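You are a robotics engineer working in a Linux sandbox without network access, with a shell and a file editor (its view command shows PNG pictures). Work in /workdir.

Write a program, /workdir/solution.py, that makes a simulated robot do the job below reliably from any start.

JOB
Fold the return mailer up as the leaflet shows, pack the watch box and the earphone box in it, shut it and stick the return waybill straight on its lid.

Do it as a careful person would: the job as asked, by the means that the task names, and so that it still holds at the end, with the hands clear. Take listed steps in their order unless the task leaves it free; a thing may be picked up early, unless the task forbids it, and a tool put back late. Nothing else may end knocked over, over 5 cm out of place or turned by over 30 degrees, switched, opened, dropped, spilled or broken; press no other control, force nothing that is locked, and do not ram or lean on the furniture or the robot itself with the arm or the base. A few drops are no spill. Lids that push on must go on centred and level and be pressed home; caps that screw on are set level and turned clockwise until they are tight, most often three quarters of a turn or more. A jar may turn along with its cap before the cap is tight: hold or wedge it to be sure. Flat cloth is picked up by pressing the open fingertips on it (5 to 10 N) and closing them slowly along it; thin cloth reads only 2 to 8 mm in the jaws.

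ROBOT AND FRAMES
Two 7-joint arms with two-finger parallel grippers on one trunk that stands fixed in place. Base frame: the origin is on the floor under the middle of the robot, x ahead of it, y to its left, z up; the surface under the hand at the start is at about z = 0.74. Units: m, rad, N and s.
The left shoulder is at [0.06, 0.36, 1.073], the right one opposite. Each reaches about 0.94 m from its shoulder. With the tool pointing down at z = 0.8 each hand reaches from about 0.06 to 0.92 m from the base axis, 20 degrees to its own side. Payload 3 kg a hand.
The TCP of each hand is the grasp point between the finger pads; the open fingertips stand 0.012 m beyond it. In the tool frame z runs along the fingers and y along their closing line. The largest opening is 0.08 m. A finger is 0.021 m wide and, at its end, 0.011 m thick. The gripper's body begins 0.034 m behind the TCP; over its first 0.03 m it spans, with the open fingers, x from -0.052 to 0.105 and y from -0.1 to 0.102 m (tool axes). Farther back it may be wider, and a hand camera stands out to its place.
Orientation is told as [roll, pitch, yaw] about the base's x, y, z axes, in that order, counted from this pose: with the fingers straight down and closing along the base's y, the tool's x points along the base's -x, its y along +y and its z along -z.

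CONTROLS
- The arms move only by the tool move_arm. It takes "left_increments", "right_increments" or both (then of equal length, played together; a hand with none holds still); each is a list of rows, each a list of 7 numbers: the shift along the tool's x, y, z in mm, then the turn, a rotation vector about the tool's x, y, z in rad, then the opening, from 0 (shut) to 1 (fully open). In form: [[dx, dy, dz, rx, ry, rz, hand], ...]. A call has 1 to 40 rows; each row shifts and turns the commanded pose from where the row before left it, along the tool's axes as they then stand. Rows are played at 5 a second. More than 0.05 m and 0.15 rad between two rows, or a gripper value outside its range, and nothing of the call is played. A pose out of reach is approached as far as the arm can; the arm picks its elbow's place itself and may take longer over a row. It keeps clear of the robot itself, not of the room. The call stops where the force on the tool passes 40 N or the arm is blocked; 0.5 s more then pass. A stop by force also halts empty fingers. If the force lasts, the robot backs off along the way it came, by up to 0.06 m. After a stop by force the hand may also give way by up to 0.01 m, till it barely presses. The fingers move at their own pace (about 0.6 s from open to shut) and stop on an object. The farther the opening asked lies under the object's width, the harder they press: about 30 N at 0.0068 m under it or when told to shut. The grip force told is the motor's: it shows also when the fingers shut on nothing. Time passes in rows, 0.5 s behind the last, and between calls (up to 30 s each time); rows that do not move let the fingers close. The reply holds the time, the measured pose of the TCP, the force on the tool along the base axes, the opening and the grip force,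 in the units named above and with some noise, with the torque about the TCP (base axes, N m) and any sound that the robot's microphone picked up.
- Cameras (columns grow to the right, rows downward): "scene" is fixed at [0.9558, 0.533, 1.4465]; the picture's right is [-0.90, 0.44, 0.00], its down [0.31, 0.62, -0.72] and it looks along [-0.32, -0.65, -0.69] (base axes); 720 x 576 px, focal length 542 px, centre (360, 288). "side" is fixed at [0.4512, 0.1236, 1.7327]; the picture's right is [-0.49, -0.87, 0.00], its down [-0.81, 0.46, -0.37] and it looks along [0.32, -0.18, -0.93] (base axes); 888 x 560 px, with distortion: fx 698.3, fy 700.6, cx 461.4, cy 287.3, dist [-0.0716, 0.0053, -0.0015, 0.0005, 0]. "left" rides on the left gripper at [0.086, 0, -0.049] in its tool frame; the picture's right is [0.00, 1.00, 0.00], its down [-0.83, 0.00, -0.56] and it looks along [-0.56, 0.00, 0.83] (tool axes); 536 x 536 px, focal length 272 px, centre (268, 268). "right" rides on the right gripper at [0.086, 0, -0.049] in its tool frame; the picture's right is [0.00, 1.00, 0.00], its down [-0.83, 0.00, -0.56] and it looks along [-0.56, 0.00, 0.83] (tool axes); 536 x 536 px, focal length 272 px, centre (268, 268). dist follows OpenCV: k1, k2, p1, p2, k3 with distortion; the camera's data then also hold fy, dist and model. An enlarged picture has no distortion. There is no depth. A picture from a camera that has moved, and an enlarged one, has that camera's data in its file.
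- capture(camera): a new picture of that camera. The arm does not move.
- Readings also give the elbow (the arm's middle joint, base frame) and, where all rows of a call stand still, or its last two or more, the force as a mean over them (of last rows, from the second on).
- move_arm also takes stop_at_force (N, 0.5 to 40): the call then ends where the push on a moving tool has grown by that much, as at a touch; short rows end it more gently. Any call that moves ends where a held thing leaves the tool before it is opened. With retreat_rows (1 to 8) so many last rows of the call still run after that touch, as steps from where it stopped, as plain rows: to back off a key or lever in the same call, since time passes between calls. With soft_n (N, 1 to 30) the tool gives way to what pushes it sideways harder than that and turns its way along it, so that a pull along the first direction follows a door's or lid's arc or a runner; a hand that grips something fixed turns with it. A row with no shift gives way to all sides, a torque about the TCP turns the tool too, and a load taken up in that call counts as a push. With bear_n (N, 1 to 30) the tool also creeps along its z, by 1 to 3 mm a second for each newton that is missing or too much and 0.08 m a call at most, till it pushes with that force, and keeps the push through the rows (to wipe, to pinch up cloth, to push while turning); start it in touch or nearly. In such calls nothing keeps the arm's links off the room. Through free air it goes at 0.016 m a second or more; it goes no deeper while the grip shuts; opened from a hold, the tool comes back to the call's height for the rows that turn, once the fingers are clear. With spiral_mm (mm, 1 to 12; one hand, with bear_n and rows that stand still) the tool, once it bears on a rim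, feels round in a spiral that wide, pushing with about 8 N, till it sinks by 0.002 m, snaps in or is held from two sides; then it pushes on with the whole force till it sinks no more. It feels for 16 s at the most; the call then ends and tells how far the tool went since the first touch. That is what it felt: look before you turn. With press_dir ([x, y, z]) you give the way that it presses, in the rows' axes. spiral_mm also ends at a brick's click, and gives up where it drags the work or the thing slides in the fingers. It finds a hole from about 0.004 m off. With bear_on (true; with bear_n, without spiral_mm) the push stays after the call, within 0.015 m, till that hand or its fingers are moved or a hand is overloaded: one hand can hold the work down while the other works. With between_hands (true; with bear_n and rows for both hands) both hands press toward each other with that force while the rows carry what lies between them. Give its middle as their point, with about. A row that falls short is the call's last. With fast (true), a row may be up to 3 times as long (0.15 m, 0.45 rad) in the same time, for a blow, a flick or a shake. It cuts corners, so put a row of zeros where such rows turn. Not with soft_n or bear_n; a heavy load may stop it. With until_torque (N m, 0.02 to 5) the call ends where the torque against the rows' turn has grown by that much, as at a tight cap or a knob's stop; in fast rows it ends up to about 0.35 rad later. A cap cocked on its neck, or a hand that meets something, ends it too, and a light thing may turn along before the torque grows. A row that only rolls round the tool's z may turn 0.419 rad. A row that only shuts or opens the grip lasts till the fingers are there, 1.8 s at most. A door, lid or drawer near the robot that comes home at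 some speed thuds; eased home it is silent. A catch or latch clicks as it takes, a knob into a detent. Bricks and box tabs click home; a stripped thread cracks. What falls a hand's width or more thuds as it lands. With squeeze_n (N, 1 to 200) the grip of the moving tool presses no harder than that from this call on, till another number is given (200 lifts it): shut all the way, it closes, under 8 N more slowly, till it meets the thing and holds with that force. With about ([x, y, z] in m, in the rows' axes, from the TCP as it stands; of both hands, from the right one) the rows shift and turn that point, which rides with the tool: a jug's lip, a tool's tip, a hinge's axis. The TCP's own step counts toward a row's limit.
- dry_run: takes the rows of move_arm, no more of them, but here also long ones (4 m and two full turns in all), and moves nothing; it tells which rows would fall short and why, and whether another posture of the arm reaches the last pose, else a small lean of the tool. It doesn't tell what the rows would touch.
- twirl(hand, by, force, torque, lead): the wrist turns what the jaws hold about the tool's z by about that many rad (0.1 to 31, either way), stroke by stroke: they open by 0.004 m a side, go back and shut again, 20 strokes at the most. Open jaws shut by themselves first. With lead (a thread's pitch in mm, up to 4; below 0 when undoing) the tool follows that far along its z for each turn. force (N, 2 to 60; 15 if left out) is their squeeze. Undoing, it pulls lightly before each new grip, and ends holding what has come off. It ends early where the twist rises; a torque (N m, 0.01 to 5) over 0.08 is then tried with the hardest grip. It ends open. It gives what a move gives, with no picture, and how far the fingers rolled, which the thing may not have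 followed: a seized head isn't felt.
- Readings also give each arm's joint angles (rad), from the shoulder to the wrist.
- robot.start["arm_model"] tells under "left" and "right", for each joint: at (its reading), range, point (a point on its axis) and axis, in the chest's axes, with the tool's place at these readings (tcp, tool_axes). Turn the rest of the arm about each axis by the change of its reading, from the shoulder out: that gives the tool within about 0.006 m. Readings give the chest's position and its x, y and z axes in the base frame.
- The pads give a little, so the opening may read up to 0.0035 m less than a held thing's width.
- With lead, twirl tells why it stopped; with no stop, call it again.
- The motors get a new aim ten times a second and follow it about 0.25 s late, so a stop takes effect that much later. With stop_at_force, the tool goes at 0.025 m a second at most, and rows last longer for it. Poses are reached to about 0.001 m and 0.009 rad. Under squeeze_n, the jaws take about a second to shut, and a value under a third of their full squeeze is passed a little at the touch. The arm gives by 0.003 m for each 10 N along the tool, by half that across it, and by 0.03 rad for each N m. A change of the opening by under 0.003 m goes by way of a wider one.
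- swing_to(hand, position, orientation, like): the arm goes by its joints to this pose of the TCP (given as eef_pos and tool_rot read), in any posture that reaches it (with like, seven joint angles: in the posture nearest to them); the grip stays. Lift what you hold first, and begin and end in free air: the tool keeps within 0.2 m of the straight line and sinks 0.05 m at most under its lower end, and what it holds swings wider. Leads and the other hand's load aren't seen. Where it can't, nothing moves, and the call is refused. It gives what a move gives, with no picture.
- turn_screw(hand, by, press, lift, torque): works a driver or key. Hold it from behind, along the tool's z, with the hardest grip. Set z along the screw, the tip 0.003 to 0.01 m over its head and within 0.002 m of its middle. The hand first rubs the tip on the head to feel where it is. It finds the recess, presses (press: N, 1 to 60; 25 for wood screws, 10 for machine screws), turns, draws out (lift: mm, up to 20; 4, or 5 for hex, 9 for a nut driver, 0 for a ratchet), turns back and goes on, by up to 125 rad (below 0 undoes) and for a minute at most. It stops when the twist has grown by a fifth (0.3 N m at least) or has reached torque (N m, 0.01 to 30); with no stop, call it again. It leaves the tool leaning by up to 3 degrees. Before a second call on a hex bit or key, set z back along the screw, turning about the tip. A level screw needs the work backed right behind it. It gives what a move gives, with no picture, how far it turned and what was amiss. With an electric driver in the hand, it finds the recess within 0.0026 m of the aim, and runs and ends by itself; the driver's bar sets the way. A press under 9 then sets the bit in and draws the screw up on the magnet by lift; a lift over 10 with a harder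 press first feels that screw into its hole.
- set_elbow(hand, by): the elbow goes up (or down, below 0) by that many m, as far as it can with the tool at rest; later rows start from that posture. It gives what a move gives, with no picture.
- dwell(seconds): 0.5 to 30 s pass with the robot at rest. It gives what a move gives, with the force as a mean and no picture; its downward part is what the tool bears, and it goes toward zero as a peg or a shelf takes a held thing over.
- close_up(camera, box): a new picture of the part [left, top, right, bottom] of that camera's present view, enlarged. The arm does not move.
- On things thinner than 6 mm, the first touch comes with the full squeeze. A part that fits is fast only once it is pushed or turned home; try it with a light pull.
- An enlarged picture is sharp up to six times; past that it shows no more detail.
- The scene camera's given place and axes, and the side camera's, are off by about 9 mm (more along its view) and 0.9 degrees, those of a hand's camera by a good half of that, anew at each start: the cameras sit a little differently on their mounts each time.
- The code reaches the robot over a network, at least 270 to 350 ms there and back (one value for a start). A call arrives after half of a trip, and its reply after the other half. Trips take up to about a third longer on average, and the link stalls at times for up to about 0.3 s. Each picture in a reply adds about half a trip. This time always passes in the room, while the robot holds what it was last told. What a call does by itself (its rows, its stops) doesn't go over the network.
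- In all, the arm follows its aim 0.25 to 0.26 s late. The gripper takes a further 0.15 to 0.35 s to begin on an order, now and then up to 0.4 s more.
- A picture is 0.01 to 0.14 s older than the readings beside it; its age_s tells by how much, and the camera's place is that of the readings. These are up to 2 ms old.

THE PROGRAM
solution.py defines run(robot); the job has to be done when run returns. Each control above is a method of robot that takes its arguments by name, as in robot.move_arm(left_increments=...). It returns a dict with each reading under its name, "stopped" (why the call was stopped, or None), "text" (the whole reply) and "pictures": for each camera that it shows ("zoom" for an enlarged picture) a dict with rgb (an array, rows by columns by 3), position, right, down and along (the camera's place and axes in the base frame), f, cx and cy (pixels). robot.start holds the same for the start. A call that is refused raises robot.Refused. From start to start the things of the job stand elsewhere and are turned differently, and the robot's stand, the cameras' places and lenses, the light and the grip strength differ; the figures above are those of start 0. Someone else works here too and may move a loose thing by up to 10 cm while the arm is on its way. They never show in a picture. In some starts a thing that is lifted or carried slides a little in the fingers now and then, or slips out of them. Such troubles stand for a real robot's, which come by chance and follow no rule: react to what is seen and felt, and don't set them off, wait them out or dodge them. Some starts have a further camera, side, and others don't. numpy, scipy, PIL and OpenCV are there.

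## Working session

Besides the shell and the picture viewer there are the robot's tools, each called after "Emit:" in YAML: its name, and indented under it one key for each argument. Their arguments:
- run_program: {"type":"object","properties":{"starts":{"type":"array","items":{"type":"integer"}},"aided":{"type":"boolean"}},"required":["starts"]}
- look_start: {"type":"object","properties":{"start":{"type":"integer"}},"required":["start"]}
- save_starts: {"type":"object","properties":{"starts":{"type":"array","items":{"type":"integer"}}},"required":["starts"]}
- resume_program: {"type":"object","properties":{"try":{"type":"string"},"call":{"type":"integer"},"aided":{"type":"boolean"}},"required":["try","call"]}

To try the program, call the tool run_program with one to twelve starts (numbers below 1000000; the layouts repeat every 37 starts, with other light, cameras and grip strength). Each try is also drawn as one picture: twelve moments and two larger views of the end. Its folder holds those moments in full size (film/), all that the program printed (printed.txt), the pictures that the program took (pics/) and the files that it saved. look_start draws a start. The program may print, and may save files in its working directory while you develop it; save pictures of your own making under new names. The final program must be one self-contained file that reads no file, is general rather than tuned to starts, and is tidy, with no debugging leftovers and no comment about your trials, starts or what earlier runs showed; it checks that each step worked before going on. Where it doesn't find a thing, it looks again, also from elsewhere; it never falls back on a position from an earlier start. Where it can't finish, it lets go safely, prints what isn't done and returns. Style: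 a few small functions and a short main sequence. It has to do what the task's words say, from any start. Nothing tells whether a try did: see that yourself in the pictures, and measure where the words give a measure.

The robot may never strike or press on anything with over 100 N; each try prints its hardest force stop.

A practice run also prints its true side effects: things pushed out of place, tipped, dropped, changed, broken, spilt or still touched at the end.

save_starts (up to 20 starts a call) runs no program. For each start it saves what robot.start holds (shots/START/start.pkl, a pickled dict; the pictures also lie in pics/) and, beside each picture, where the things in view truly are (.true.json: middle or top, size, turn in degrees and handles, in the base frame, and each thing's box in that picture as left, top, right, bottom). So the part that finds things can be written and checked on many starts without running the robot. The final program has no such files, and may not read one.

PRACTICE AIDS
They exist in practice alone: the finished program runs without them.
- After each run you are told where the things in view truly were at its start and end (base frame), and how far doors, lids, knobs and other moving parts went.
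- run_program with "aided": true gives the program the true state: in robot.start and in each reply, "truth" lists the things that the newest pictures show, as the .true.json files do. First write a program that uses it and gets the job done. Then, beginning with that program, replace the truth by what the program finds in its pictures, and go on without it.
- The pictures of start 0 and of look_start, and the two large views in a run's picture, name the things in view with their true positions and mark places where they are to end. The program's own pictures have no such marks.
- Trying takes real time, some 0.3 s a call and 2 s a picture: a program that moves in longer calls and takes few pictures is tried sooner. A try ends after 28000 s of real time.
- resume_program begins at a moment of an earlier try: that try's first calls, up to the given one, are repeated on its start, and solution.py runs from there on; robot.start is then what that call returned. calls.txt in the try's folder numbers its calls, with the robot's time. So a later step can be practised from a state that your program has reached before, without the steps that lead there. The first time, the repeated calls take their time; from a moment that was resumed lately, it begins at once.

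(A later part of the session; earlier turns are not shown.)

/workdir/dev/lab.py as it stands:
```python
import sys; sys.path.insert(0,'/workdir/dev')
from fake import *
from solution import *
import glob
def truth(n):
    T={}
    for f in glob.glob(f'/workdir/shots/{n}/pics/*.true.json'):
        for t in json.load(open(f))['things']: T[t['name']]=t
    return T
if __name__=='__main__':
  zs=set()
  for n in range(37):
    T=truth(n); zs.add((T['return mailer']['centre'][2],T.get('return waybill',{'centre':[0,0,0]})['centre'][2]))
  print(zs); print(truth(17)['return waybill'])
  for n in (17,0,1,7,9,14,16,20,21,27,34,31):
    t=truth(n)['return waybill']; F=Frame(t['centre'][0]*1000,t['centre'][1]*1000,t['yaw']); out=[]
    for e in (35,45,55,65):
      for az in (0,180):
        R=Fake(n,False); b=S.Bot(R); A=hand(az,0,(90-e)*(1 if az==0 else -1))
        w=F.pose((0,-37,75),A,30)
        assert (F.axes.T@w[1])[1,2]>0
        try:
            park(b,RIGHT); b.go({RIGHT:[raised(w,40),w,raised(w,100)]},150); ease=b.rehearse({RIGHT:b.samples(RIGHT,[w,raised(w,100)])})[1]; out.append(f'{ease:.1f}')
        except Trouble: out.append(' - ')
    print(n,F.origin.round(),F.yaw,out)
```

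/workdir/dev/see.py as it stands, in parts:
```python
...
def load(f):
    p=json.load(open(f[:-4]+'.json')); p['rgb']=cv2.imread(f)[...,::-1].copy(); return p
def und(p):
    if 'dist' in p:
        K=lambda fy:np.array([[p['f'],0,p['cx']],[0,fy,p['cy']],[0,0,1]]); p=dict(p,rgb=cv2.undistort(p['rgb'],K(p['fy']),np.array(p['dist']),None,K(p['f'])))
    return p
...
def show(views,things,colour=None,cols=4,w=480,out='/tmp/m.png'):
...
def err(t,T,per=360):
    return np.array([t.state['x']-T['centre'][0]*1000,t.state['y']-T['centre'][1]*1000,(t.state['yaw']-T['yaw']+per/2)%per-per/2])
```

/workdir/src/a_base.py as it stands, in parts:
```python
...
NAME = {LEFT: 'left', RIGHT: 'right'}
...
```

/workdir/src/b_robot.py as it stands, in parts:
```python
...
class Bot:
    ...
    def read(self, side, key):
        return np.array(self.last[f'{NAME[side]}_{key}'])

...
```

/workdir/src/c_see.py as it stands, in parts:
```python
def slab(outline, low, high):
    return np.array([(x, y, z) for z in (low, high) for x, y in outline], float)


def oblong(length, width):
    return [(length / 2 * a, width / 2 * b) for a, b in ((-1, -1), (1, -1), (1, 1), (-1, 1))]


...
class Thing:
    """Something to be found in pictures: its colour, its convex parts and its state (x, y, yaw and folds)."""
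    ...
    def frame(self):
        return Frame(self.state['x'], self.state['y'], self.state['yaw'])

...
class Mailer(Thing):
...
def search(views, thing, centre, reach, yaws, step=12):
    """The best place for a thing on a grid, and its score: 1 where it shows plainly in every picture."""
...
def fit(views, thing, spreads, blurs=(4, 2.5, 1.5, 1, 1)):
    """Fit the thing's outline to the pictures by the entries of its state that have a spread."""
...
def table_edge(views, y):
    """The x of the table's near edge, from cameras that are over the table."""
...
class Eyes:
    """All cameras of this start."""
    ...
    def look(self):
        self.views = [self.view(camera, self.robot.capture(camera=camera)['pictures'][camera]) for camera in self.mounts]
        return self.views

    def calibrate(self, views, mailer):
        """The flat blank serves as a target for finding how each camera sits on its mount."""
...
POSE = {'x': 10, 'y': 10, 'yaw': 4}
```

Emit:
run_program:
  starts: [0,7,9,14,22,26]
  aided: true

```text
start 0: the program ran to its end; ended at 23 s after 15 calls; force stops 0; side effects: none; picture: runs/055_start0/film.png
truly, at the start (base frame, m): return mailer middle [0.68, -0.09, 0.741], turned 127.0 degrees; watch box middle [0.6, 0.166, 0.749], turned 156.0 degrees; return mailer inside top [0.677, -0.092, 0.743], turned 127.0 degrees; earphone box middle [0.859, 0.243, 0.749], turned -158.0 degrees; return waybill middle [0.744, -0.408, 0.815], turned -79.0 degrees; return mailer left lid wing middle [0.599, -0.293, 0.741], turned to 0.0 degrees (shut 90.0, open 0.0); return mailer right inner wall middle [0.558, 0.075, 0.741], turned to 0.0 degrees (shut 90.0, open 0.0); return mailer tuck flap middle [0.461, -0.252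, 0.741], turned to -0.0 degrees (shut 90.0, open 0.0); return mailer lid middle [0.532, -0.199, 0.741], turned to -0.0 degrees (shut 90.0, open 0.0); return mailer right wall top middle [0.579, 0.047, 0.741], turned to 0.0 degrees (shut 90.0, open 0.0); return mailer left back ear middle [0.682, -0.246, 0.741], turned to 0.0 degrees (shut 90.0, open 0.0); return mailer back wall middle [0.605, -0.145, 0.741], turned to -0.0 degrees (shut 90.0, open 0.0); return mailer right outer wall middle [0.599, 0.019, 0.741], turned to 0.0 degrees (shut 90.0, open 0.0); label feeder middle [0.776, -0.402, 0.777], turned -79.0 degrees; return mailer right front ear middle [0.678, 0.067, 0.741], turned to -0.0 degrees (shut 90.0, open 0.0); return mailer right back ear middle [0.53, -0.042, 0.741], turned to 0.0 degrees (shut 90.0, open 0.0)
truly, at the end (base frame, m): return mailer middle [0.68, -0.09, 0.741], turned 127.0 degrees; watch box middle [0.6, 0.166, 0.749], turned 156.0 degrees; return mailer inside top [0.677, -0.092, 0.743], turned 127.0 degrees; earphone box middle [0.859, 0.243, 0.749], turned -158.0 degrees; return waybill middle [0.744, -0.408, 0.815], turned -79.0 degrees; label feeder middle [0.776, -0.402, 0.777], turned -79.0 degrees; return mailer left lid wing middle [0.599, -0.293, 0.741], turned to 0.0 degrees (shut 90.0, open 0.0); lock lead middle [0.618, -0.534, 0.743]; barrel plug middle [0.734, -0.51, 0.746], turned -90.0 degrees; return mailer left back ear middle [0.682, -0.246, 0.741], turned to 0.0 degrees (shut 90.0, open 0.0); barrel plug middle [0.734, -0.557, 0.746], turned -90.0 degrees; return mailer right front ear middle [0.678, 0.067, 0.741], turned to -0.0 degrees (shut 90.0, open 0.0); return mailer right inner wall middle [0.558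, 0.075, 0.741], turned to 0.0 degrees (shut 90.0, open 0.0); return mailer right wall top middle [0.579, 0.047, 0.741], turned to 0.0 degrees (shut 90.0, open 0.0); barrel plug middle [0.734, -0.606, 0.746], turned -90.0 degrees; return mailer right outer wall middle [0.599, 0.019, 0.741], turned to 0.0 degrees (shut 90.0, open 0.0)
truly, parts that move: return mailer left lid wing turns from 90 (shut) to 0 (open) degrees: 0 at the start, 0 to 0 on the way, 0 at the end; return mailer right inner wall turns from 90 (shut) to 0 (open) degrees: 0 at the start, 0 to 0 on the way, 0 at the end; return mailer tuck flap turns from 90 (shut) to 0 (open) degrees: -0 at the start, -0 to -0 on the way, -0 at the end; return mailer lid turns from 90 (shut) to 0 (open) degrees: -0 at the start, -0 to -0 on the way, -0 at the end; return mailer right wall top turns from 90 (shut) to 0 (open) degrees: 0 at the start, 0 to 0 on the way, 0 at the end; return mailer left back ear turns from 90 (shut) to 0 (open) degrees: 0 at the start, 0 to 0 on the way, 0 at the end; return mailer back wall turns from 90 (shut) to 0 (open) degrees: -0 at the start, -0 to -0 on the way, -0 at the end; return mailer right outer wall turns from 90 (shut) to 0 (open) degrees: 0 at the start, 0 to 0 on the way, 0 at the end

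start 7: the program ran to its end; ended at 28 s after 16 calls; force stops 0; side effects: none; picture: runs/055_start7/film.png
truly, at the start (base frame, m): return mailer middle [0.508, -0.102, 0.741], turned -126.0 degrees; watch box middle [0.426, 0.156, 0.749], turned -12.0 degrees; return mailer inside top [0.512, -0.104, 0.743], turned -126.0 degrees; earphone box middle [0.737, 0.133, 0.749], turned -135.0 degrees; return waybill middle [0.432, -0.48, 0.815], turned -123.0 degrees; return mailer right lid wing middle [0.591, -0.304, 0.741], turned to 0.0 degrees (shut 90.0, open 0.0); return mailer right back ear middle [0.508, -0.259, 0.741], turned to 0.0 degrees (shut 90.0, open 0.0); return mailer left front ear middle [0.509, 0.055, 0.741], turned to -0.0 degrees (shut 90.0, open 0.0); return mailer left inner wall middle [0.628, 0.063, 0.741], turned to 0.0 degrees (shut 90.0, open 0.0); return mailer left wall top middle [0.608, 0.036, 0.741], turned to 0.0 degrees (shut 90.0, open 0.0); return mailer left outer wall middle [0.588, 0.007, 0.741], turned to 0.0 degrees (shut 90.0, open 0.0); return mailer lid middle [0.658, -0.21, 0.741], turned to -0.0 degrees (shut 90.0, open 0.0); return mailer back wall middle [0.584, -0.157, 0.741], turned to -0.0 degrees (shut 90.0, open 0.0); label feeder middle [0.459, -0.497, 0.777], turned -123.0 degrees; return mailer right outer wall middle [0.429, -0.211, 0.741], turned to 0.0 degrees (shut 90.0, open 0.0); return mailer right wall top middle [0.409, -0.239, 0.741], turned to 0.0 degrees (shut 90.0, open 0.0)
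truly, at the end (base frame, m): return mailer middle [0.508, -0.102, 0.741], turned -126.0 degrees; watch box middle [0.426, 0.156, 0.749], turned -12.0 degrees; return mailer inside top [0.512, -0.104, 0.743], turned -126.0 degrees; earphone box middle [0.737, 0.133, 0.749], turned -135.0 degrees; return waybill middle [0.432, -0.48, 0.815], turned -123.0 degrees; return mailer left back ear middle [0.657, -0.053, 0.741], turned to 0.0 degrees (shut 90.0, open 0.0); return mailer right back ear middle [0.508, -0.259, 0.741], turned to 0.0 degrees (shut 90.0, open 0.0); return mailer left lid wing middle [0.726, -0.117, 0.741], turned to 0.0 degrees (shut 90.0, open 0.0); return mailer right lid wing middle [0.591, -0.304, 0.741], turned to 0.0 degrees (shut 90.0, open 0.0); return mailer right outer wall middle [0.429, -0.211, 0.741], turned to 0.0 degrees (shut 90.0, open 0.0); return mailer left outer wall middle [0.588, 0.007, 0.741], turned to 0.0 degrees (shut 90.0, open 0.0); return mailer right wall top middle [0.409, -0.239, 0.741], turned to 0.0 degrees (shut 90.0, open 0.0); return mailer left wall top middle [0.608, 0.036, 0.741], turned to 0.0 degrees (shut 90.0, open 0.0); return mailer right inner wall middle [0.388, -0.267, 0.741], turned to 0.0 degrees (shut 90.0, open 0.0); return mailer back wall middle [0.584, -0.157, 0.741], turned to -0.0 degrees (shut 90.0, open 0.0); return mailer left inner wall middle [0.628, 0.063, 0.741], turned to 0.0 degrees (shut 90.0, open 0.0)
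truly, parts that move: return mailer right lid wing turns from 90 (shut) to 0 (open) degrees: 0 at the start, 0 to 0 on the way, 0 at the end; return mailer right back ear turns from 90 (shut) to 0 (open) degrees: 0 at the start, 0 to 0 on the way, 0 at the end; return mailer left front ear turns from 90 (shut) to 0 (open) degrees: -0 at the start, -0 to -0 on the way, -0 at the end; return mailer left inner wall turns from 90 (shut) to 0 (open) degrees: 0 at the start, 0 to 0 on the way, 0 at the end; return mailer left wall top turns from 90 (shut) to 0 (open) degrees: 0 at the start, 0 to 0 on the way, 0 at the end; return mailer left outer wall turns from 90 (shut) to 0 (open) degrees: 0 at the start, 0 to 0 on the way, 0 at the end; return mailer lid turns from 90 (shut) to 0 (open) degrees: -0 at the start, -0 to -0 on the way, -0 at the end; return mailer back wall turns from 90 (shut) to 0 (open) degrees: -0 at the start, -0 to -0 on the way, -0 at the end

start 9: the program ran to its end; ended at 29 s after 16 calls; force stops 0; side effects: none; picture: runs/055_start9/film.png
truly, at the start (base frame, m): return mailer middle [0.57, -0.094, 0.741], turned -114.0 degrees; watch box middle [0.533, 0.163, 0.749], turned 2.0 degrees; return mailer inside top [0.573, -0.096, 0.743], turned -114.0 degrees; earphone box middle [0.805, 0.052, 0.749], turned 159.0 degrees; return waybill middle [0.674, -0.464, 0.815], turned -53.0 degrees; return mailer right inner wall middle [0.486, -0.28, 0.741], turned to 0.0 degrees (shut 90.0, open 0.0); return mailer right wall top middle [0.5, -0.249, 0.741], turned to 0.0 degrees (shut 90.0, open 0.0); return mailer right outer wall middle [0.514, -0.217, 0.741], turned to 0.0 degrees (shut 90.0, open 0.0);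 return mailer right front ear middle [0.434, -0.172, 0.741], turned to -0.0 degrees (shut 90.0, open 0.0); return mailer right back ear middle [0.601, -0.248, 0.741], turned to 0.0 degrees (shut 90.0, open 0.0); return mailer left inner wall middle [0.654, 0.092, 0.741], turned to 0.0 degrees (shut 90.0, open 0.0); label feeder middle [0.699, -0.445, 0.777], turned -53.0 degrees; return mailer left wall top middle [0.64, 0.061, 0.741], turned to 0.0 degrees (shut 90.0, open 0.0); return mailer right lid wing middle [0.691, -0.276, 0.741], turned to 0.0 degrees (shut 90.0, open 0.0); return mailer left outer wall middle [0.626, 0.029, 0.741], turned to 0.0 degrees (shut 90.0, open 0.0); return mailer left front ear middle [0.539, 0.06, 0.741], turned to -0.0 degrees (shut 90.0, open 0.0)
truly, at the end (base frame, m): return mailer middle [0.57, -0.094, 0.741], turned -114.0 degrees; watch box middle [0.533, 0.163, 0.749], turned 2.0 degrees; return mailer inside top [0.573, -0.096, 0.743], turned -114.0 degrees; earphone box middle [0.805, 0.052, 0.749], turned 159.0 degrees; return waybill middle [0.674, -0.464, 0.815], turned -53.0 degrees; return mailer right back ear middle [0.601, -0.248, 0.741], turned to 0.0 degrees (shut 90.0, open 0.0); return mailer left back ear middle [0.706, -0.016, 0.741], turned to 0.0 degrees (shut 90.0, open 0.0); return mailer left lid wing middle [0.786, -0.065, 0.741], turned to 0.0 degrees (shut 90.0, open 0.0); return mailer right lid wing middle [0.691, -0.276, 0.741], turned to 0.0 degrees (shut 90.0, open 0.0); return mailer right outer wall middle [0.514, -0.217, 0.741], turned to 0.0 degrees (shut 90.0, open 0.0); return mailer left outer wall middle [0.626, 0.029, 0.741], turned to 0.0 degrees (shut 90.0, open 0.0); return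 mailer left wall top middle [0.64, 0.061, 0.741], turned to 0.0 degrees (shut 90.0, open 0.0); return mailer right wall top middle [0.5, -0.249, 0.741], turned to 0.0 degrees (shut 90.0, open 0.0); return mailer left inner wall middle [0.654, 0.092, 0.741], turned to 0.0 degrees (shut 90.0, open 0.0); return mailer right inner wall middle [0.486, -0.28, 0.741], turned to 0.0 degrees (shut 90.0, open 0.0); return mailer back wall middle [0.655, -0.133, 0.741], turned to -0.0 degrees (shut 90.0, open 0.0)
truly, parts that move: return mailer right inner wall turns from 90 (shut) to 0 (open) degrees: 0 at the start, 0 to 0 on the way, 0 at the end; return mailer right wall top turns from 90 (shut) to 0 (open) degrees: 0 at the start, 0 to 0 on the way, 0 at the end; return mailer right outer wall turns from 90 (shut) to 0 (open) degrees: 0 at the start, 0 to 0 on the way, 0 at the end; return mailer right front ear turns from 90 (shut) to 0 (open) degrees: -0 at the start, -0 to -0 on the way, -0 at the end; return mailer right back ear turns from 90 (shut) to 0 (open) degrees: 0 at the start, 0 to 0 on the way, 0 at the end; return mailer left inner wall turns from 90 (shut) to 0 (open) degrees: 0 at the start, 0 to 0 on the way, 0 at the end; return mailer left wall top turns from 90 (shut) to 0 (open) degrees: 0 at the start, 0 to 0 on the way, 0 at the end; return mailer right lid wing turns from 90 (shut) to 0 (open) degrees: 0 at the start, 0 to 0 on the way, 0 at the end

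start 14: the program ran to its end; ended at 27 s after 16 calls; force stops 0; side effects: none; picture: runs/055_start14/film.png
truly, at the start (base frame, m): return mailer middle [0.467, -0.16, 0.741], turned -78.0 degrees; watch box middle [0.51, 0.178, 0.749], turned 9.0 degrees; return mailer inside top [0.471, -0.159, 0.743], turned -78.0 degrees; earphone box middle [0.661, 0.112, 0.749], turned -177.0 degrees; return waybill middle [0.6, -0.396, 0.815], turned -108.0 degrees; label feeder middle [0.631, -0.406, 0.777], turned -108.0 degrees; return mailer right inner wall middle [0.51, -0.36, 0.741], turned to 0.0 degrees (shut 90.0, open 0.0); return mailer right wall top middle [0.503, -0.326, 0.741], turned to 0.0 degrees (shut 90.0, open 0.0); return mailer left inner wall middle [0.423, 0.039, 0.741], turned to 0.0 degrees (shut 90.0, open 0.0); return mailer right outer wall middle [0.496, -0.292, 0.741], turned to 0.0 degrees (shut 90.0, open 0.0); return mailer left wall top middle [0.43, 0.006, 0.741], turned to 0.0 degrees (shut 90.0, open 0.0); return mailer left back ear middle [0.529, -0.016, 0.741], turned to 0.0 degrees (shut 90.0, open 0.0); return mailer right back ear middle [0.584, -0.265, 0.741], turned to 0.0 degrees (shut 90.0, open 0.0); return mailer left outer wall middle [0.438, -0.028, 0.741], turned to 0.0 degrees (shut 90.0, open 0.0); return mailer right front ear middle [0.404, -0.304, 0.741], turned to -0.0 degrees (shut 90.0, open 0.0); return mailer left lid wing middle [0.623, -0.008, 0.741], turned to 0.0 degrees (shut 90.0, open 0.0)
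truly, at the end (base frame, m): return mailer middle [0.467, -0.16, 0.741], turned -78.0 degrees; watch box middle [0.51, 0.178, 0.749], turned 9.0 degrees; return mailer inside top [0.471, -0.159, 0.743], turned -78.0 degrees; earphone box middle [0.661, 0.112, 0.749], turned -177.0 degrees; return waybill middle [0.6, -0.396, 0.815], turned -108.0 degrees; return mailer left back ear middle [0.529, -0.016, 0.741], turned to 0.0 degrees (shut 90.0, open 0.0); return mailer right back ear middle [0.584, -0.265, 0.741], turned to 0.0 degrees (shut 90.0, open 0.0); return mailer left lid wing middle [0.623, -0.008, 0.741], turned to 0.0 degrees (shut 90.0, open 0.0); return mailer right lid wing middle [0.673, -0.233, 0.741], turned to 0.0 degrees (shut 90.0, open 0.0); label feeder middle [0.631, -0.406, 0.777], turned -108.0 degrees; return mailer right outer wall middle [0.496, -0.292, 0.741], turned to 0.0 degrees (shut 90.0, open 0.0); return mailer left outer wall middle [0.438, -0.028, 0.741], turned to 0.0 degrees (shut 90.0, open 0.0); return mailer right wall top middle [0.503, -0.326, 0.741], turned to 0.0 degrees (shut 90.0, open 0.0); return mailer left wall top middle [0.43, 0.006, 0.741], turned to 0.0 degrees (shut 90.0, open 0.0); return mailer right inner wall middle [0.51, -0.36, 0.741], turned to 0.0 degrees (shut 90.0, open 0.0); return mailer left inner wall middle [0.423, 0.039, 0.741], turned to 0.0 degrees (shut 90.0, open 0.0)
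truly, parts that move: return mailer right inner wall turns from 90 (shut) to 0 (open) degrees: 0 at the start, 0 to 0 on the way, 0 at the end; return mailer right wall top turns from 90 (shut) to 0 (open) degrees: 0 at the start, 0 to 0 on the way, 0 at the end; return mailer left inner wall turns from 90 (shut) to 0 (open) degrees: 0 at the start, 0 to 0 on the way, 0 at the end; return mailer right outer wall turns from 90 (shut) to 0 (open) degrees: 0 at the start, 0 to 0 on the way, 0 at the end; return mailer left wall top turns from 90 (shut) to 0 (open) degrees: 0 at the start, 0 to 0 on the way, 0 at the end; return mailer left back ear turns from 90 (shut) to 0 (open) degrees: 0 at the start, 0 to 0 on the way, 0 at the end; return mailer right back ear turns from 90 (shut) to 0 (open) degrees: 0 at the start, 0 to 0 on the way, 0 at the end; return mailer left outer wall turns from 90 (shut) to 0 (open) degrees: 0 at the start, 0 to 0 on the way, 0 at the end

start 22: the program ran to its end; ended at 27 s after 16 calls; force stops 0; side effects: none; picture: runs/055_start22/film.png
truly, at the start (base frame, m): return mailer middle [0.57, 0.057, 0.741], turned -88.0 degrees; watch box middle [0.58, 0.36, 0.749], turned -90.0 degrees; return mailer inside top [0.574, 0.057, 0.743], turned -88.0 degrees; earphone box middle [0.729, 0.338, 0.749], turned 105.0 degrees; return waybill middle [0.628, -0.32, 0.815], turned -75.0 degrees; return mailer left front ear middle [0.475, 0.182, 0.741], turned to -0.0 degrees (shut 90.0, open 0.0); return mailer left inner wall middle [0.564, 0.261, 0.741], turned to 0.0 degrees (shut 90.0, open 0.0); return mailer left wall top middle [0.565, 0.227, 0.741], turned to 0.0 degrees (shut 90.0, open 0.0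); return mailer left outer wall middle [0.566, 0.192, 0.741], turned to 0.0 degrees (shut 90.0, open 0.0); return mailer right outer wall middle [0.574, -0.078, 0.741], turned to 0.0 degrees (shut 90.0, open 0.0); return mailer right wall top middle [0.575, -0.113, 0.741], turned to 0.0 degrees (shut 90.0, open 0.0); return mailer right inner wall middle [0.577, -0.147, 0.741], turned to 0.0 degrees (shut 90.0, open 0.0); return mailer right front ear middle [0.483, -0.073, 0.741], turned to -0.0 degrees (shut 90.0, open 0.0); return mailer right back ear middle [0.666, -0.067, 0.741], turned to 0.0 degrees (shut 90.0, open 0.0); return mailer front wall middle [0.478, 0.054, 0.741], turned to 0.0 degrees (shut 90.0, open 0.0); return mailer left back ear middle [0.658, 0.187, 0.741], turned to 0.0 degrees (shut 90.0, open 0.0)
truly, at the end (base frame, m): return mailer middle [0.57, 0.057, 0.741], turned -88.0 degrees; watch box middle [0.58, 0.36, 0.749], turned -90.0 degrees; return mailer inside top [0.574, 0.057, 0.743], turned -88.0 degrees; earphone box middle [0.729, 0.338, 0.749], turned 105.0 degrees; return waybill middle [0.628, -0.32, 0.815], turned -75.0 degrees; return mailer left back ear middle [0.658, 0.187, 0.741], turned to 0.0 degrees (shut 90.0, open 0.0); return mailer right back ear middle [0.666, -0.067, 0.741], turned to 0.0 degrees (shut 90.0, open 0.0); return mailer left lid wing middle [0.752, 0.178, 0.741], turned to 0.0 degrees (shut 90.0, open 0.0); return mailer right lid wing middle [0.759, -0.053, 0.741], turned to 0.0 degrees (shut 90.0, open 0.0); return mailer right outer wall middle [0.574, -0.078, 0.741], turned to 0.0 degrees (shut 90.0, open 0.0); return mailer left outer wall middle [0.566, 0.192, 0.741], turned to 0.0 degrees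 (shut 90.0, open 0.0); return mailer right wall top middle [0.575, -0.113, 0.741], turned to 0.0 degrees (shut 90.0, open 0.0); return mailer left wall top middle [0.565, 0.227, 0.741], turned to 0.0 degrees (shut 90.0, open 0.0); return mailer right inner wall middle [0.577, -0.147, 0.741], turned to 0.0 degrees (shut 90.0, open 0.0); return mailer left inner wall middle [0.564, 0.261, 0.741], turned to 0.0 degrees (shut 90.0, open 0.0); return mailer back wall middle [0.663, 0.06, 0.741], turned to -0.0 degrees (shut 90.0, open 0.0)
truly, parts that move: return mailer left front ear turns from 90 (shut) to 0 (open) degrees: -0 at the start, -0 to -0 on the way, -0 at the end; return mailer left inner wall turns from 90 (shut) to 0 (open) degrees: 0 at the start, 0 to 0 on the way, 0 at the end; return mailer left wall top turns from 90 (shut) to 0 (open) degrees: 0 at the start, 0 to 0 on the way, 0 at the end; return mailer left outer wall turns from 90 (shut) to 0 (open) degrees: 0 at the start, 0 to 0 on the way, 0 at the end; return mailer right outer wall turns from 90 (shut) to 0 (open) degrees: 0 at the start, 0 to 0 on the way, 0 at the end; return mailer right wall top turns from 90 (shut) to 0 (open) degrees: 0 at the start, 0 to 0 on the way, 0 at the end; return mailer right inner wall turns from 90 (shut) to 0 (open) degrees: 0 at the start, 0 to 0 on the way, 0 at the end; return mailer right front ear turns from 90 (shut) to 0 (open) degrees: -0 at the start, -0 to -0 on the way, -0 at the end

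start 26: the program ran to its end; ended at 28 s after 16 calls; force stops 0; side effects: none; picture: runs/055_start26/film.png
truly, at the start (base frame, m): return mailer middle [0.5, -0.155, 0.741], turned -108.0 degrees; watch box middle [0.72, 0.077, 0.749], turned 139.0 degrees; return mailer inside top [0.504, -0.156, 0.743], turned -108.0 degrees; earphone box middle [0.466, 0.127, 0.749], turned 113.0 degrees; return waybill middle [0.548, -0.521, 0.815], turned -77.0 degrees; return mailer left inner wall middle [0.564, 0.039, 0.741], turned to 0.0 degrees (shut 90.0, open 0.0); return mailer right wall top middle [0.447, -0.316, 0.741], turned to 0.0 degrees (shut 90.0, open 0.0); return mailer right outer wall middle [0.458, -0.283, 0.741], turned to 0.0 degrees (shut 90.0, open 0.0); return mailer right inner wall middle [0.436, -0.349, 0.741], turned to 0.0 degrees (shut 90.0, open 0.0); return mailer left wall top middle [0.553, 0.006, 0.741], turned to 0.0 degrees (shut 90.0, open 0.0); return mailer left back ear middle [0.627, -0.063, 0.741], turned to 0.0 degrees (shut 90.0, open 0.0); return mailer right front ear middle [0.373, -0.247, 0.741], turned to -0.0 degrees (shut 90.0, open 0.0); return mailer left outer wall middle [0.542, -0.027, 0.741], turned to 0.0 degrees (shut 90.0, open 0.0); return mailer right back ear middle [0.547, -0.305, 0.741], turned to 0.0 degrees (shut 90.0, open 0.0); return mailer left lid wing middle [0.712, -0.103, 0.741], turned to 0.0 degrees (shut 90.0, open 0.0); return mailer front wall middle [0.412, -0.126, 0.741], turned to 0.0 degrees (shut 90.0, open 0.0)
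truly, at the end (base frame, m): return mailer middle [0.5, -0.155, 0.741], turned -108.0 degrees; watch box middle [0.72, 0.077, 0.749], turned 139.0 degrees; return mailer inside top [0.504, -0.156, 0.743], turned -108.0 degrees; earphone box middle [0.466, 0.127, 0.749], turned 113.0 degrees; return waybill middle [0.548, -0.521, 0.815], turned -77.0 degrees; return mailer right back ear middle [0.547, -0.305, 0.741], turned to 0.0 degrees (shut 90.0, open 0.0); return mailer left back ear middle [0.627, -0.063, 0.741], turned to 0.0 degrees (shut 90.0, open 0.0); return mailer left lid wing middle [0.712, -0.103, 0.741], turned to 0.0 degrees (shut 90.0, open 0.0); return mailer right lid wing middle [0.64, -0.323, 0.741], turned to 0.0 degrees (shut 90.0, open 0.0); return mailer right outer wall middle [0.458, -0.283, 0.741], turned to 0.0 degrees (shut 90.0, open 0.0); return mailer left outer wall middle [0.542, -0.027, 0.741], turned to 0.0 degrees (shut 90.0, open 0.0); return mailer right wall top middle [0.447, -0.316, 0.741], turned to 0.0 degrees (shut 90.0, open 0.0); return mailer left wall top middle [0.553, 0.006, 0.741], turned to 0.0 degrees (shut 90.0, open 0.0); return mailer right inner wall middle [0.436, -0.349, 0.741], turned to 0.0 degrees (shut 90.0, open 0.0); return mailer back wall middle [0.589, -0.184, 0.741], turned to -0.0 degrees (shut 90.0, open 0.0); return mailer left inner wall middle [0.564, 0.039, 0.741], turned to 0.0 degrees (shut 90.0, open 0.0)
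truly, parts that move: return mailer left inner wall turns from 90 (shut) to 0 (open) degrees: 0 at the start, 0 to 0 on the way, 0 at the end; return mailer right wall top turns from 90 (shut) to 0 (open) degrees: 0 at the start, 0 to 0 on the way, 0 at the end; return mailer right outer wall turns from 90 (shut) to 0 (open) degrees: 0 at the start, 0 to 0 on the way, 0 at the end; return mailer right inner wall turns from 90 (shut) to 0 (open) degrees: 0 at the start, 0 to 0 on the way, 0 at the end; return mailer left wall top turns from 90 (shut) to 0 (open) degrees: 0 at the start, 0 to 0 on the way, 0 at the end; return mailer left back ear turns from 90 (shut) to 0 (open) degrees: 0 at the start, 0 to 0 on the way, 0 at the end; return mailer right front ear turns from 90 (shut) to 0 (open) degrees: -0 at the start, -0 to -0 on the way, -0 at the end; return mailer left outer wall turns from 90 (shut) to 0 (open) degrees: 0 at the start, 0 to 0 on the way, 0 at the end
```

```bash
cd /workdir; cat > /tmp/t.py <<'E'
import sys; sys.path.insert(0,'/workdir/dev')
from see import *
from multiprocessing import Pool
class Rep:
    def __init__(s,run):
        fs=sorted(glob.glob(f'runs/{run}/pics/*.png')); s.start={'pictures':{f.split('_')[-1][:-4]:load(f) for f in fs if '/000_' in f}}; s.q={}
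        for f in fs:
            if '/000_' not in f: s.q.setdefault(f.split('_')[-1][:-4],[]).append(f)
    def capture(s,camera): return {'pictures':{camera:load(s.q[camera].pop(0))}}
_v=Eyes.view
def vv(s,c,p): v=_v(s,c,p); v.rgb=und(p)['rgb']; return v
Eyes.view=vv
def one(n):
    R=Rep(f'055_start{n}'); T=truth(n); eyes=Eyes(R); t=T['return mailer']
    M=Mailer('m',('card','table')); M.state={'x':t['centre'][0]*1000+6,'y':t['centre'][1]*1000-5,'yaw':t['yaw']+1}
    A=eyes.look(); B=eyes.look(); C=eyes.look(); t0=time.time(); out=[]
    fit(A+B,M,POSE); e0=err(M,t); eyes.calibrate(A+B,M); out.append(f'{n} {e0} -> {err(M,t)} {time.time()-t0:.0f}s E={table_edge([v for v in B if v.camera in NAME.values()],M.frame.y)}')
    out.append('   '+' '.join(f'{c}{m}' for c,m in eyes.mounts.items()))
    s0=dict(M.state); o=[]
    for v in A+B+C:
        M.state=dict(s0); fit([v],M,POSE,(1.5,1)); o.append(f'{v.camera[:2]}{err(M,t)}')
    out.append('   '+' '.join(o)); M.state=s0
    if n==int(sys.argv[1]): show(A+B+C,[M],('card','table'))
    return '\n'.join(out)
if __name__=='__main__':
  for r in Pool(2).imap(one,(0,7,9,14,22,26)): print(r)
E
export OMP_NUM_THREADS=1; python3 /tmp/t.py 9
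```

```text
0 [-4.9  1.1 -0.6] -> [-0.9  0.9 -0.4] 16s E=484.5
   left[ 0.1  2.4  8.9  0.3  0.8 -0.2] right[ 0.3 -1.4 -7.5 -0.6  0.2 -0.4] scene[10.3  6.9 -3.4  0.1 -1.5 -0.5] side[ 8.   2.8 -6.5  0.4 -0.1  0.2]
   le[-0.8  0.9 -0.3] ri[-0.7  0.6 -0.4] sc[-1.   1.1 -0.4] si[-0.8  0.9 -0.3] le[-1.3  1.3 -0.5] ri[-1.2  0.8 -0.4] sc[-1.3  0.8 -0.2] si[-0.9  0.8 -0.4] le[-1.3  1.3 -0.5] ri[-1.   0.7 -0.4] sc[-1.2  0.8 -0.2] si[-1.   0.9 -0.4]
7 [-2.4 -2.2 -0.1] -> [ 0.2 -0.6  0. ] 15s E=333.5
   left[ 6.  -2.1 -8.8 -0.3 -0.5  0.5] right[-1.5 -4.9 -9.  -0.7 -0.1 -0.1] scene[-1.9 18.7 -4.8  0.7  0.6 -0.7] side[ -5.8 -12.3  -7.   -0.2   0.   -0.1]
   le[ 0.3 -0.8  0. ] ri[ 0.2 -0.6  0.1] sc[ 0.2 -0.6 -0. ] si[ 0.2 -1.1  0.1] le[ 0.8 -0.6 -0. ] ri[ 0.1 -0.4  0.1] sc[ 0.3 -0.6 -0. ] si[ 0.4 -0.6 -0.1] le[-0.9  0.   0.1] ri[-1.4  2.7 -0.2] sc[-0.1 -0.9  0. ] si[ 0.5 -0.6 -0.1]
9 [-0.3  5.3 -0.9] -> [-0.5 -0.2 -0.6] 17s E=433.5
   left[-2.9  2.4 -5.6  0.4 -0.1 -0.2] right[-2.5 -0.3 -0.7  0.2 -0.2 -0.1] scene[-0.7 11.9 11.3  0.4  0.2 -0.4] side[-5.6  0.7  9.  -0.5  1.1 -0.4]
   le[-0.4 -0.2 -0.6] ri[-0.4 -0.2 -0.6] sc[-0.4 -0.2 -0.6] si[-0.2 -0.1 -0.6] le[-0.5  0.2 -0.6] ri[-0.8 -0.3 -0.4] sc[-0.5 -0.3 -0.6] si[-0.5 -0.1 -0.6] le[-0.8 -0.2 -0.6] ri[-1.5  1.7 -0.6] sc[-0.6 -0.4 -0.5] si[-0.4  0.2 -0.7]
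14 [-1.7 -2.5  0.4] -> [-1.1 -0.8  0.6] 16s E=333.5
   left[ 3.9 -2.9 -2.3  0.   0.3 -0.5] right[ 3.3  2.3 -5.4 -0.3  0.2 -0. ] scene[ -2.2   1.7 -10.1   0.3   0.3  -0.2] side[ 6.7 10.7  3.8  0.6 -0.2 -0.4]
   le[-1.1 -0.8  0.6] ri[-1.2 -0.6  0.6] sc[-1.2 -0.8  0.6] si[-1.2 -0.9  0.7] le[-1.3 -0.7  0.5] ri[-1.  -0.6  0.7] sc[-1.2 -0.9  0.6] si[-1.1 -0.6  0.6] le[-1.5 -1.7  0.5] ri[-2.4 -0.7  0.6] sc[-1.1 -0.9  0.6] si[-1.7 -0.4  0.4]
22 [ 4.4 -1.4 -0.6] -> [ 0.4 -0.3 -0.1] 17s E=433.5
   left[-1.3 -4.3 -7.4  0.2  0.1 -0.3] right[-4.   2.5  0.6  0.3  0.   0.4] scene[-1.3  9.2 -5.8  0.2  0.3 -0.7] side[-5.5  8.9  9.9 -0.1  0.1 -0.4]
   le[ 0.5 -0.2 -0.2] ri[ 0.5 -0.4 -0.1] sc[ 0.5 -0.3 -0.1] si[ 0.5 -0.4 -0.1] le[ 0.3  0.1 -0.2] ri[ 0.3 -0.4 -0.1] sc[ 0.4 -0.3 -0.2] si[ 0.4 -0.3 -0.2] le[ 0.2 -0.4 -0.1] ri[-0.4 -0.6 -0.3] sc[ 0.4 -0.3 -0.1] si[ 0.7 -0.1 -0.2]
26 [-0.3 -4.5 -0.6] -> [-0.7  0.1 -0.6] 16s E=384.5
   left[ 0.9 -2.1  7.7 -0.4 -0.  -0.1] right[-1.4 -1.3 -3.5 -0.4  0.3 -0.3] scene[-2.9  2.5 -5.1  0.4 -0.1  0.5] side[-6.6 -1.4 16.1 -0.5 -0.4  0.6]
   le[-0.6  0.3 -0.6] ri[-0.6  0.1 -0.6] sc[-0.8  0.1 -0.6] si[-0.8  0.3 -0.6] le[-1.2  0.3 -0.8] ri[-1.  -0.3 -0.5] sc[-0.7  0.1 -0.6] si[-0.8  0.2 -0.6] le[-0.8  0.8 -0.6] ri[-0.5  1.4 -0.4] sc[-0.8  0.1 -0.6] si[-1.2 -0.4 -0.9]
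```

View /tmp/m.png

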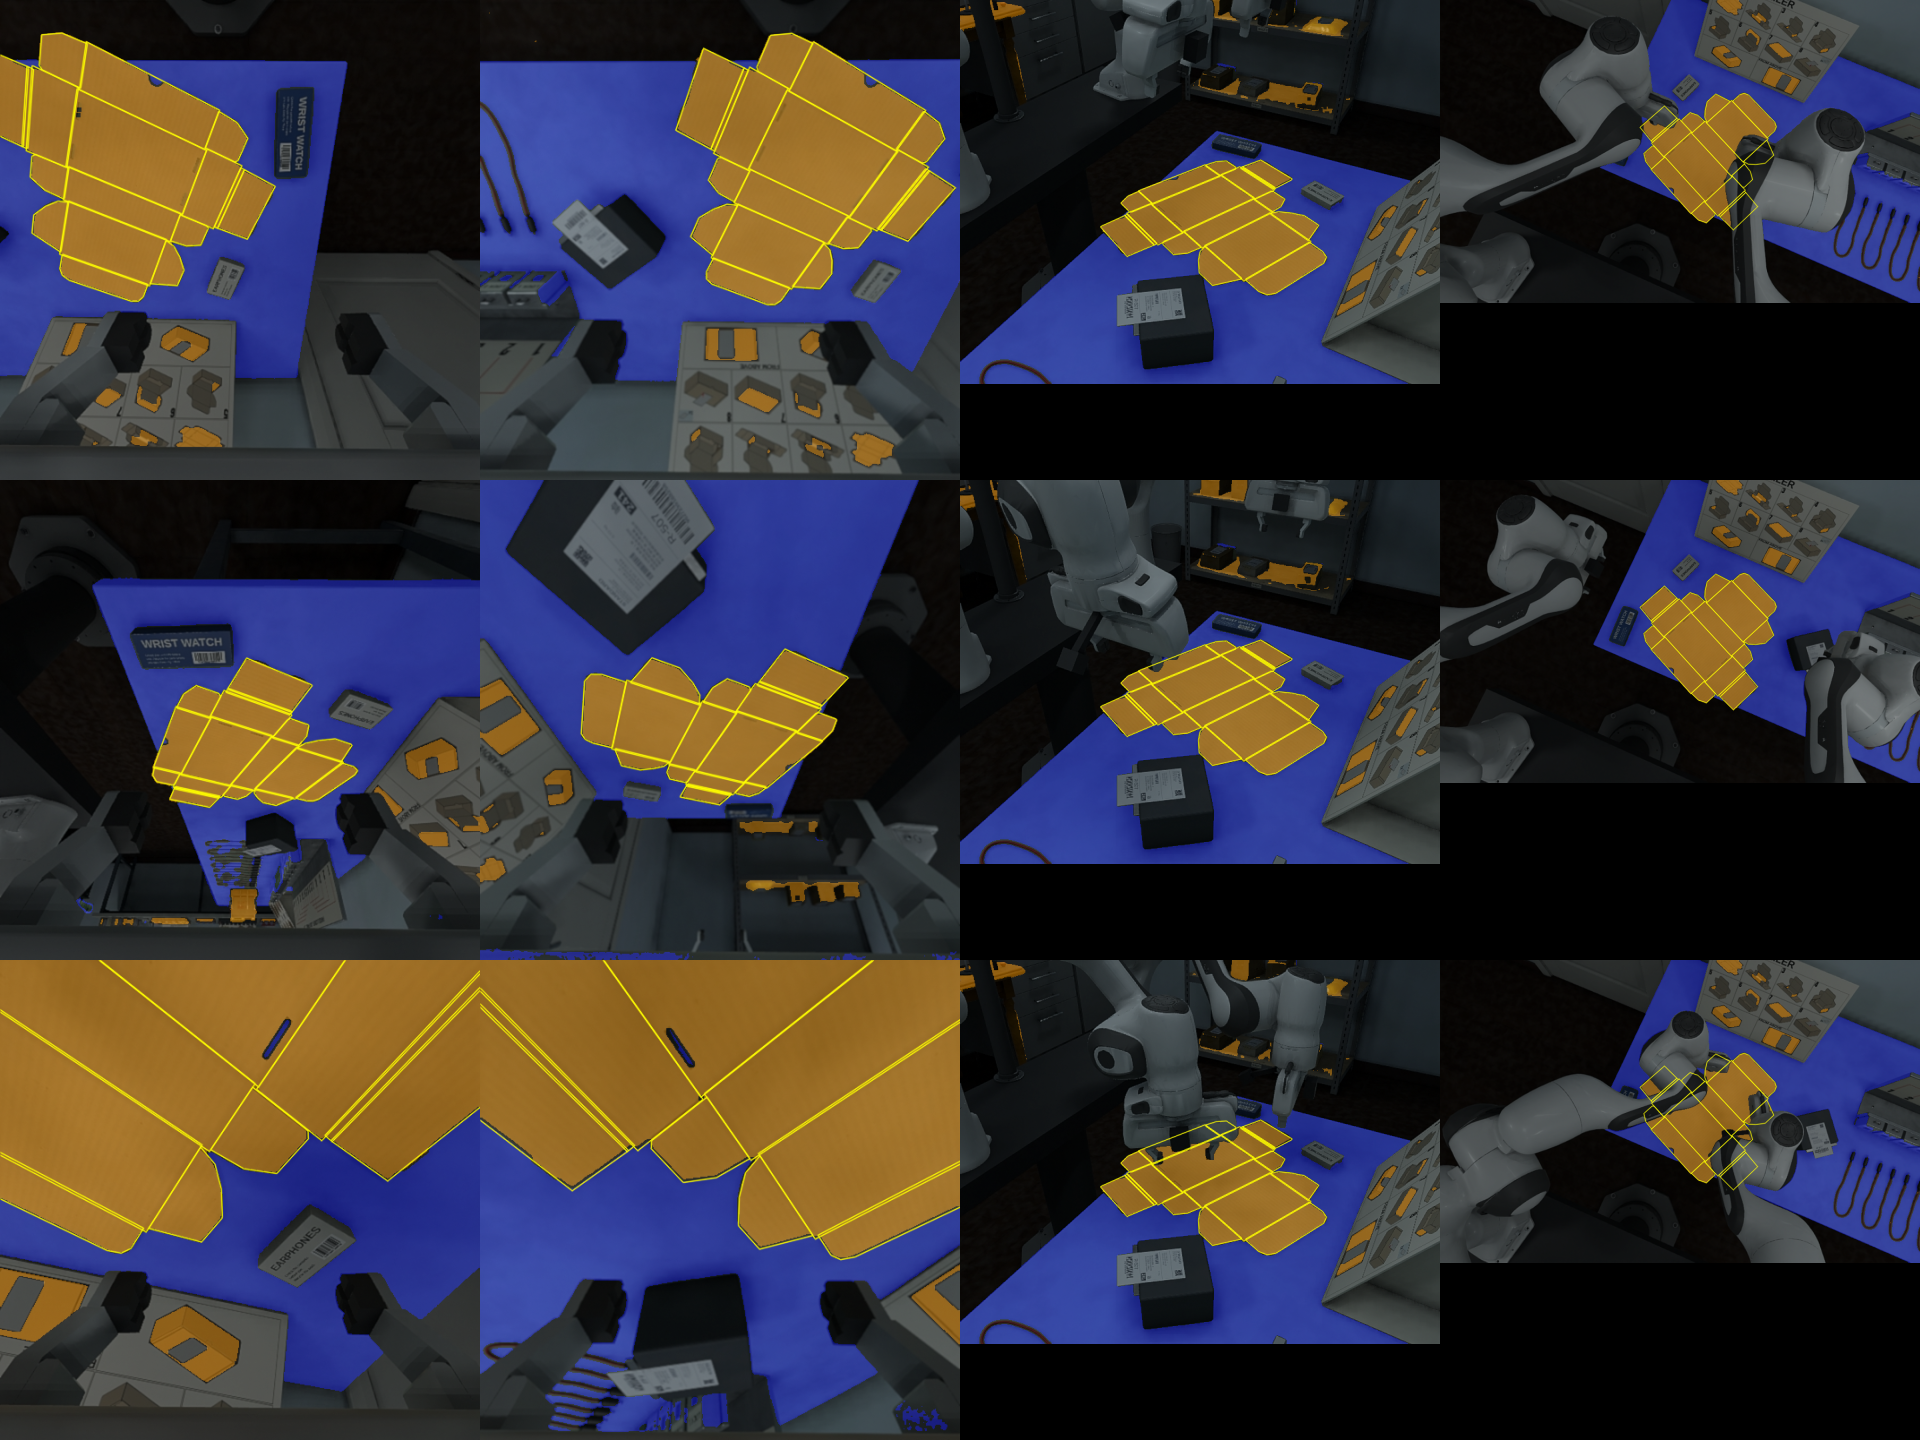

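```bash
cd /workdir; python3 - <<'E'
s=open('/tmp/t.py').read()
a=s.index('class Rep'); b=s.index('def one')
open('dev/see.py','a').write(s[a:b])
E
cat > /tmp/t.py <<'E'
import sys,os; sys.path.insert(0,'/workdir/dev')
from see import *
from multiprocessing import Pool
def one(n):
    R=Rep(f'055_start{n}'); T=truth(n); eyes=Eyes(R); t=T['return mailer']; T.update({x['name']:x for x in pickle.load(open(f'runs/055_start{n}/truth.pkl','rb'))})
    T.setdefault('return waybill',{22:dict(centre=(.628,-.32),yaw=-75),26:dict(centre=(.548,-.521),yaw=-77),7:dict(centre=(.432,-.48),yaw=-123)}.get(n))
    M=Mailer('m',('card','table')); M.state={'x':t['centre'][0]*1000+6,'y':t['centre'][1]*1000-5,'yaw':t['yaw']+1}
    A=eyes.look(); B=eyes.look(); C=eyes.look(); out=[]; f=f'/tmp/cal{n}.pkl'
    if not os.path.exists(f): eyes.calibrate(A+B,M); pickle.dump((eyes.mounts,M.state),open(f,'wb'))
    m,M.state=pickle.load(open(f,'rb'))
    for c in m: eyes.mounts[c][:]=m[c]
    things=[Thing('watch box',('blue','table'),slab(oblong(125,50),0,19)),Thing('earphone box',('white','table'),slab(oblong(85,52),0,18)),Thing('return waybill',('white','dark','table'),slab(oblong(60,102),74.8,75))]
    for th in things:
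        t0=time.time(); th.state,sc=search(A+B,th,(640,M.frame.y),(320,560),np.arange(-180,0,15)); e0=err(th,T[th.name],180); fit(A+B,th,{'x':10,'y':10,'yaw':10},(2.5,1.5,1,1))
        e1=err(th,T[th.name],180); fit(B,th,{'x':10,'y':10,'yaw':10},(1.5,1))
        out.append(f'{n} {th.name} {sc:.2f} {e0} {e1} {err(th,T[th.name],180)} {time.time()-t0:.0f}s')
    if n==int(sys.argv[1]): show(A+B,things,('white','dark'))
    return '\n'.join(out)
if __name__=='__main__':
  for r in Pool(2).imap(one,(0,7,9,14,22,26)): print(r)
E
export OMP_NUM_THREADS=1; python3 /tmp/t.py 9
```

```text
0 watch box 0.63 [-4.   0.7  9. ] [-0.7  0.7  0.4] [-1.1  0.3  0.6] 4s
0 earphone box 0.65 [ 1.  -4.3 -7. ] [ 0.7 -0.1  2.2] [0.6 1.  1.2] 4s
0 return waybill 0.64 [-4.  -1.3  4. ] [ 0.9 -0.1 -0.5] [ 1.  -0.2  0. ] 4s
7 watch box 0.56 [ 2.  -2.4 -3. ] [0.4 0.3 0.3] [0.7 0.6 0.4] 4s
7 earphone box 0.75 [ 3.  -3.4  0. ] [ 0.3  1.6 -0.3] [0.2 0.6 0.9] 4s
7 return waybill 0.48 [ 8.  -2.4  3. ] [ 1.5 -1.7  0.2] [ 2.2 -2.1  0.4] 4s
9 watch box 0.55 [ 3. -1. 13.] [0.8 0.8 0.2] [0.9 0.9 0.2] 4s
9 earphone box 0.82 [-5.  2.  6.] [ 0.2 -0.6 -0.6] [ 0.1 -1.  -2.7] 4s
9 return waybill 0.54 [ 6.  2. -7.] [-0.7 -1.1 -0.7] [-0.9 -1.  -1. ] 4s
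14 watch box 0.58 [2.  1.3 6. ] [-1.1  0.8  0.7] [-0.9  0.8  0.7] 4s
14 earphone box 0.75 [-5.  -4.7 -3. ] [ 0.6 -1.9  0.4] [ 0.5 -2.2  0.3] 4s
14 return waybill 0.45 [-4.  -0.7  3. ] [0.9 2.7 0.3] [1.6 0.4 0.3] 4s
22 watch box 0.51 [4.  0.7 0. ] [-0.4  1.4  0. ] [-0.4  1.6 -0.1] 4s
22 earphone box 0.71 [-1.  -1.3  0. ] [ 0.7  0.5 -0.2] [ 0.5  0.5 -0.5] 4s
22 return waybill 0.52 [ 4.  -3.3  0. ] [ 0.   0.1 -1.2] [-0.3  0.4 -2. ] 4s
26 watch box 0.59 [ -4.  -11.9  11. ] [ 0.5 -0.5 -0.4] [ 0.4 -0.6 -0.5] 4s
26 earphone box 0.73 [-2.  -1.9 -8. ] [ 0.3 -0.4 -1.1] [-0.2 -1.2 -1.1] 4s
26 return waybill 0.62 [ 0.  -1.9  2. ] [-1.  -1.4 -0.1] [-1.  -1.4 -0. ] 4s
```

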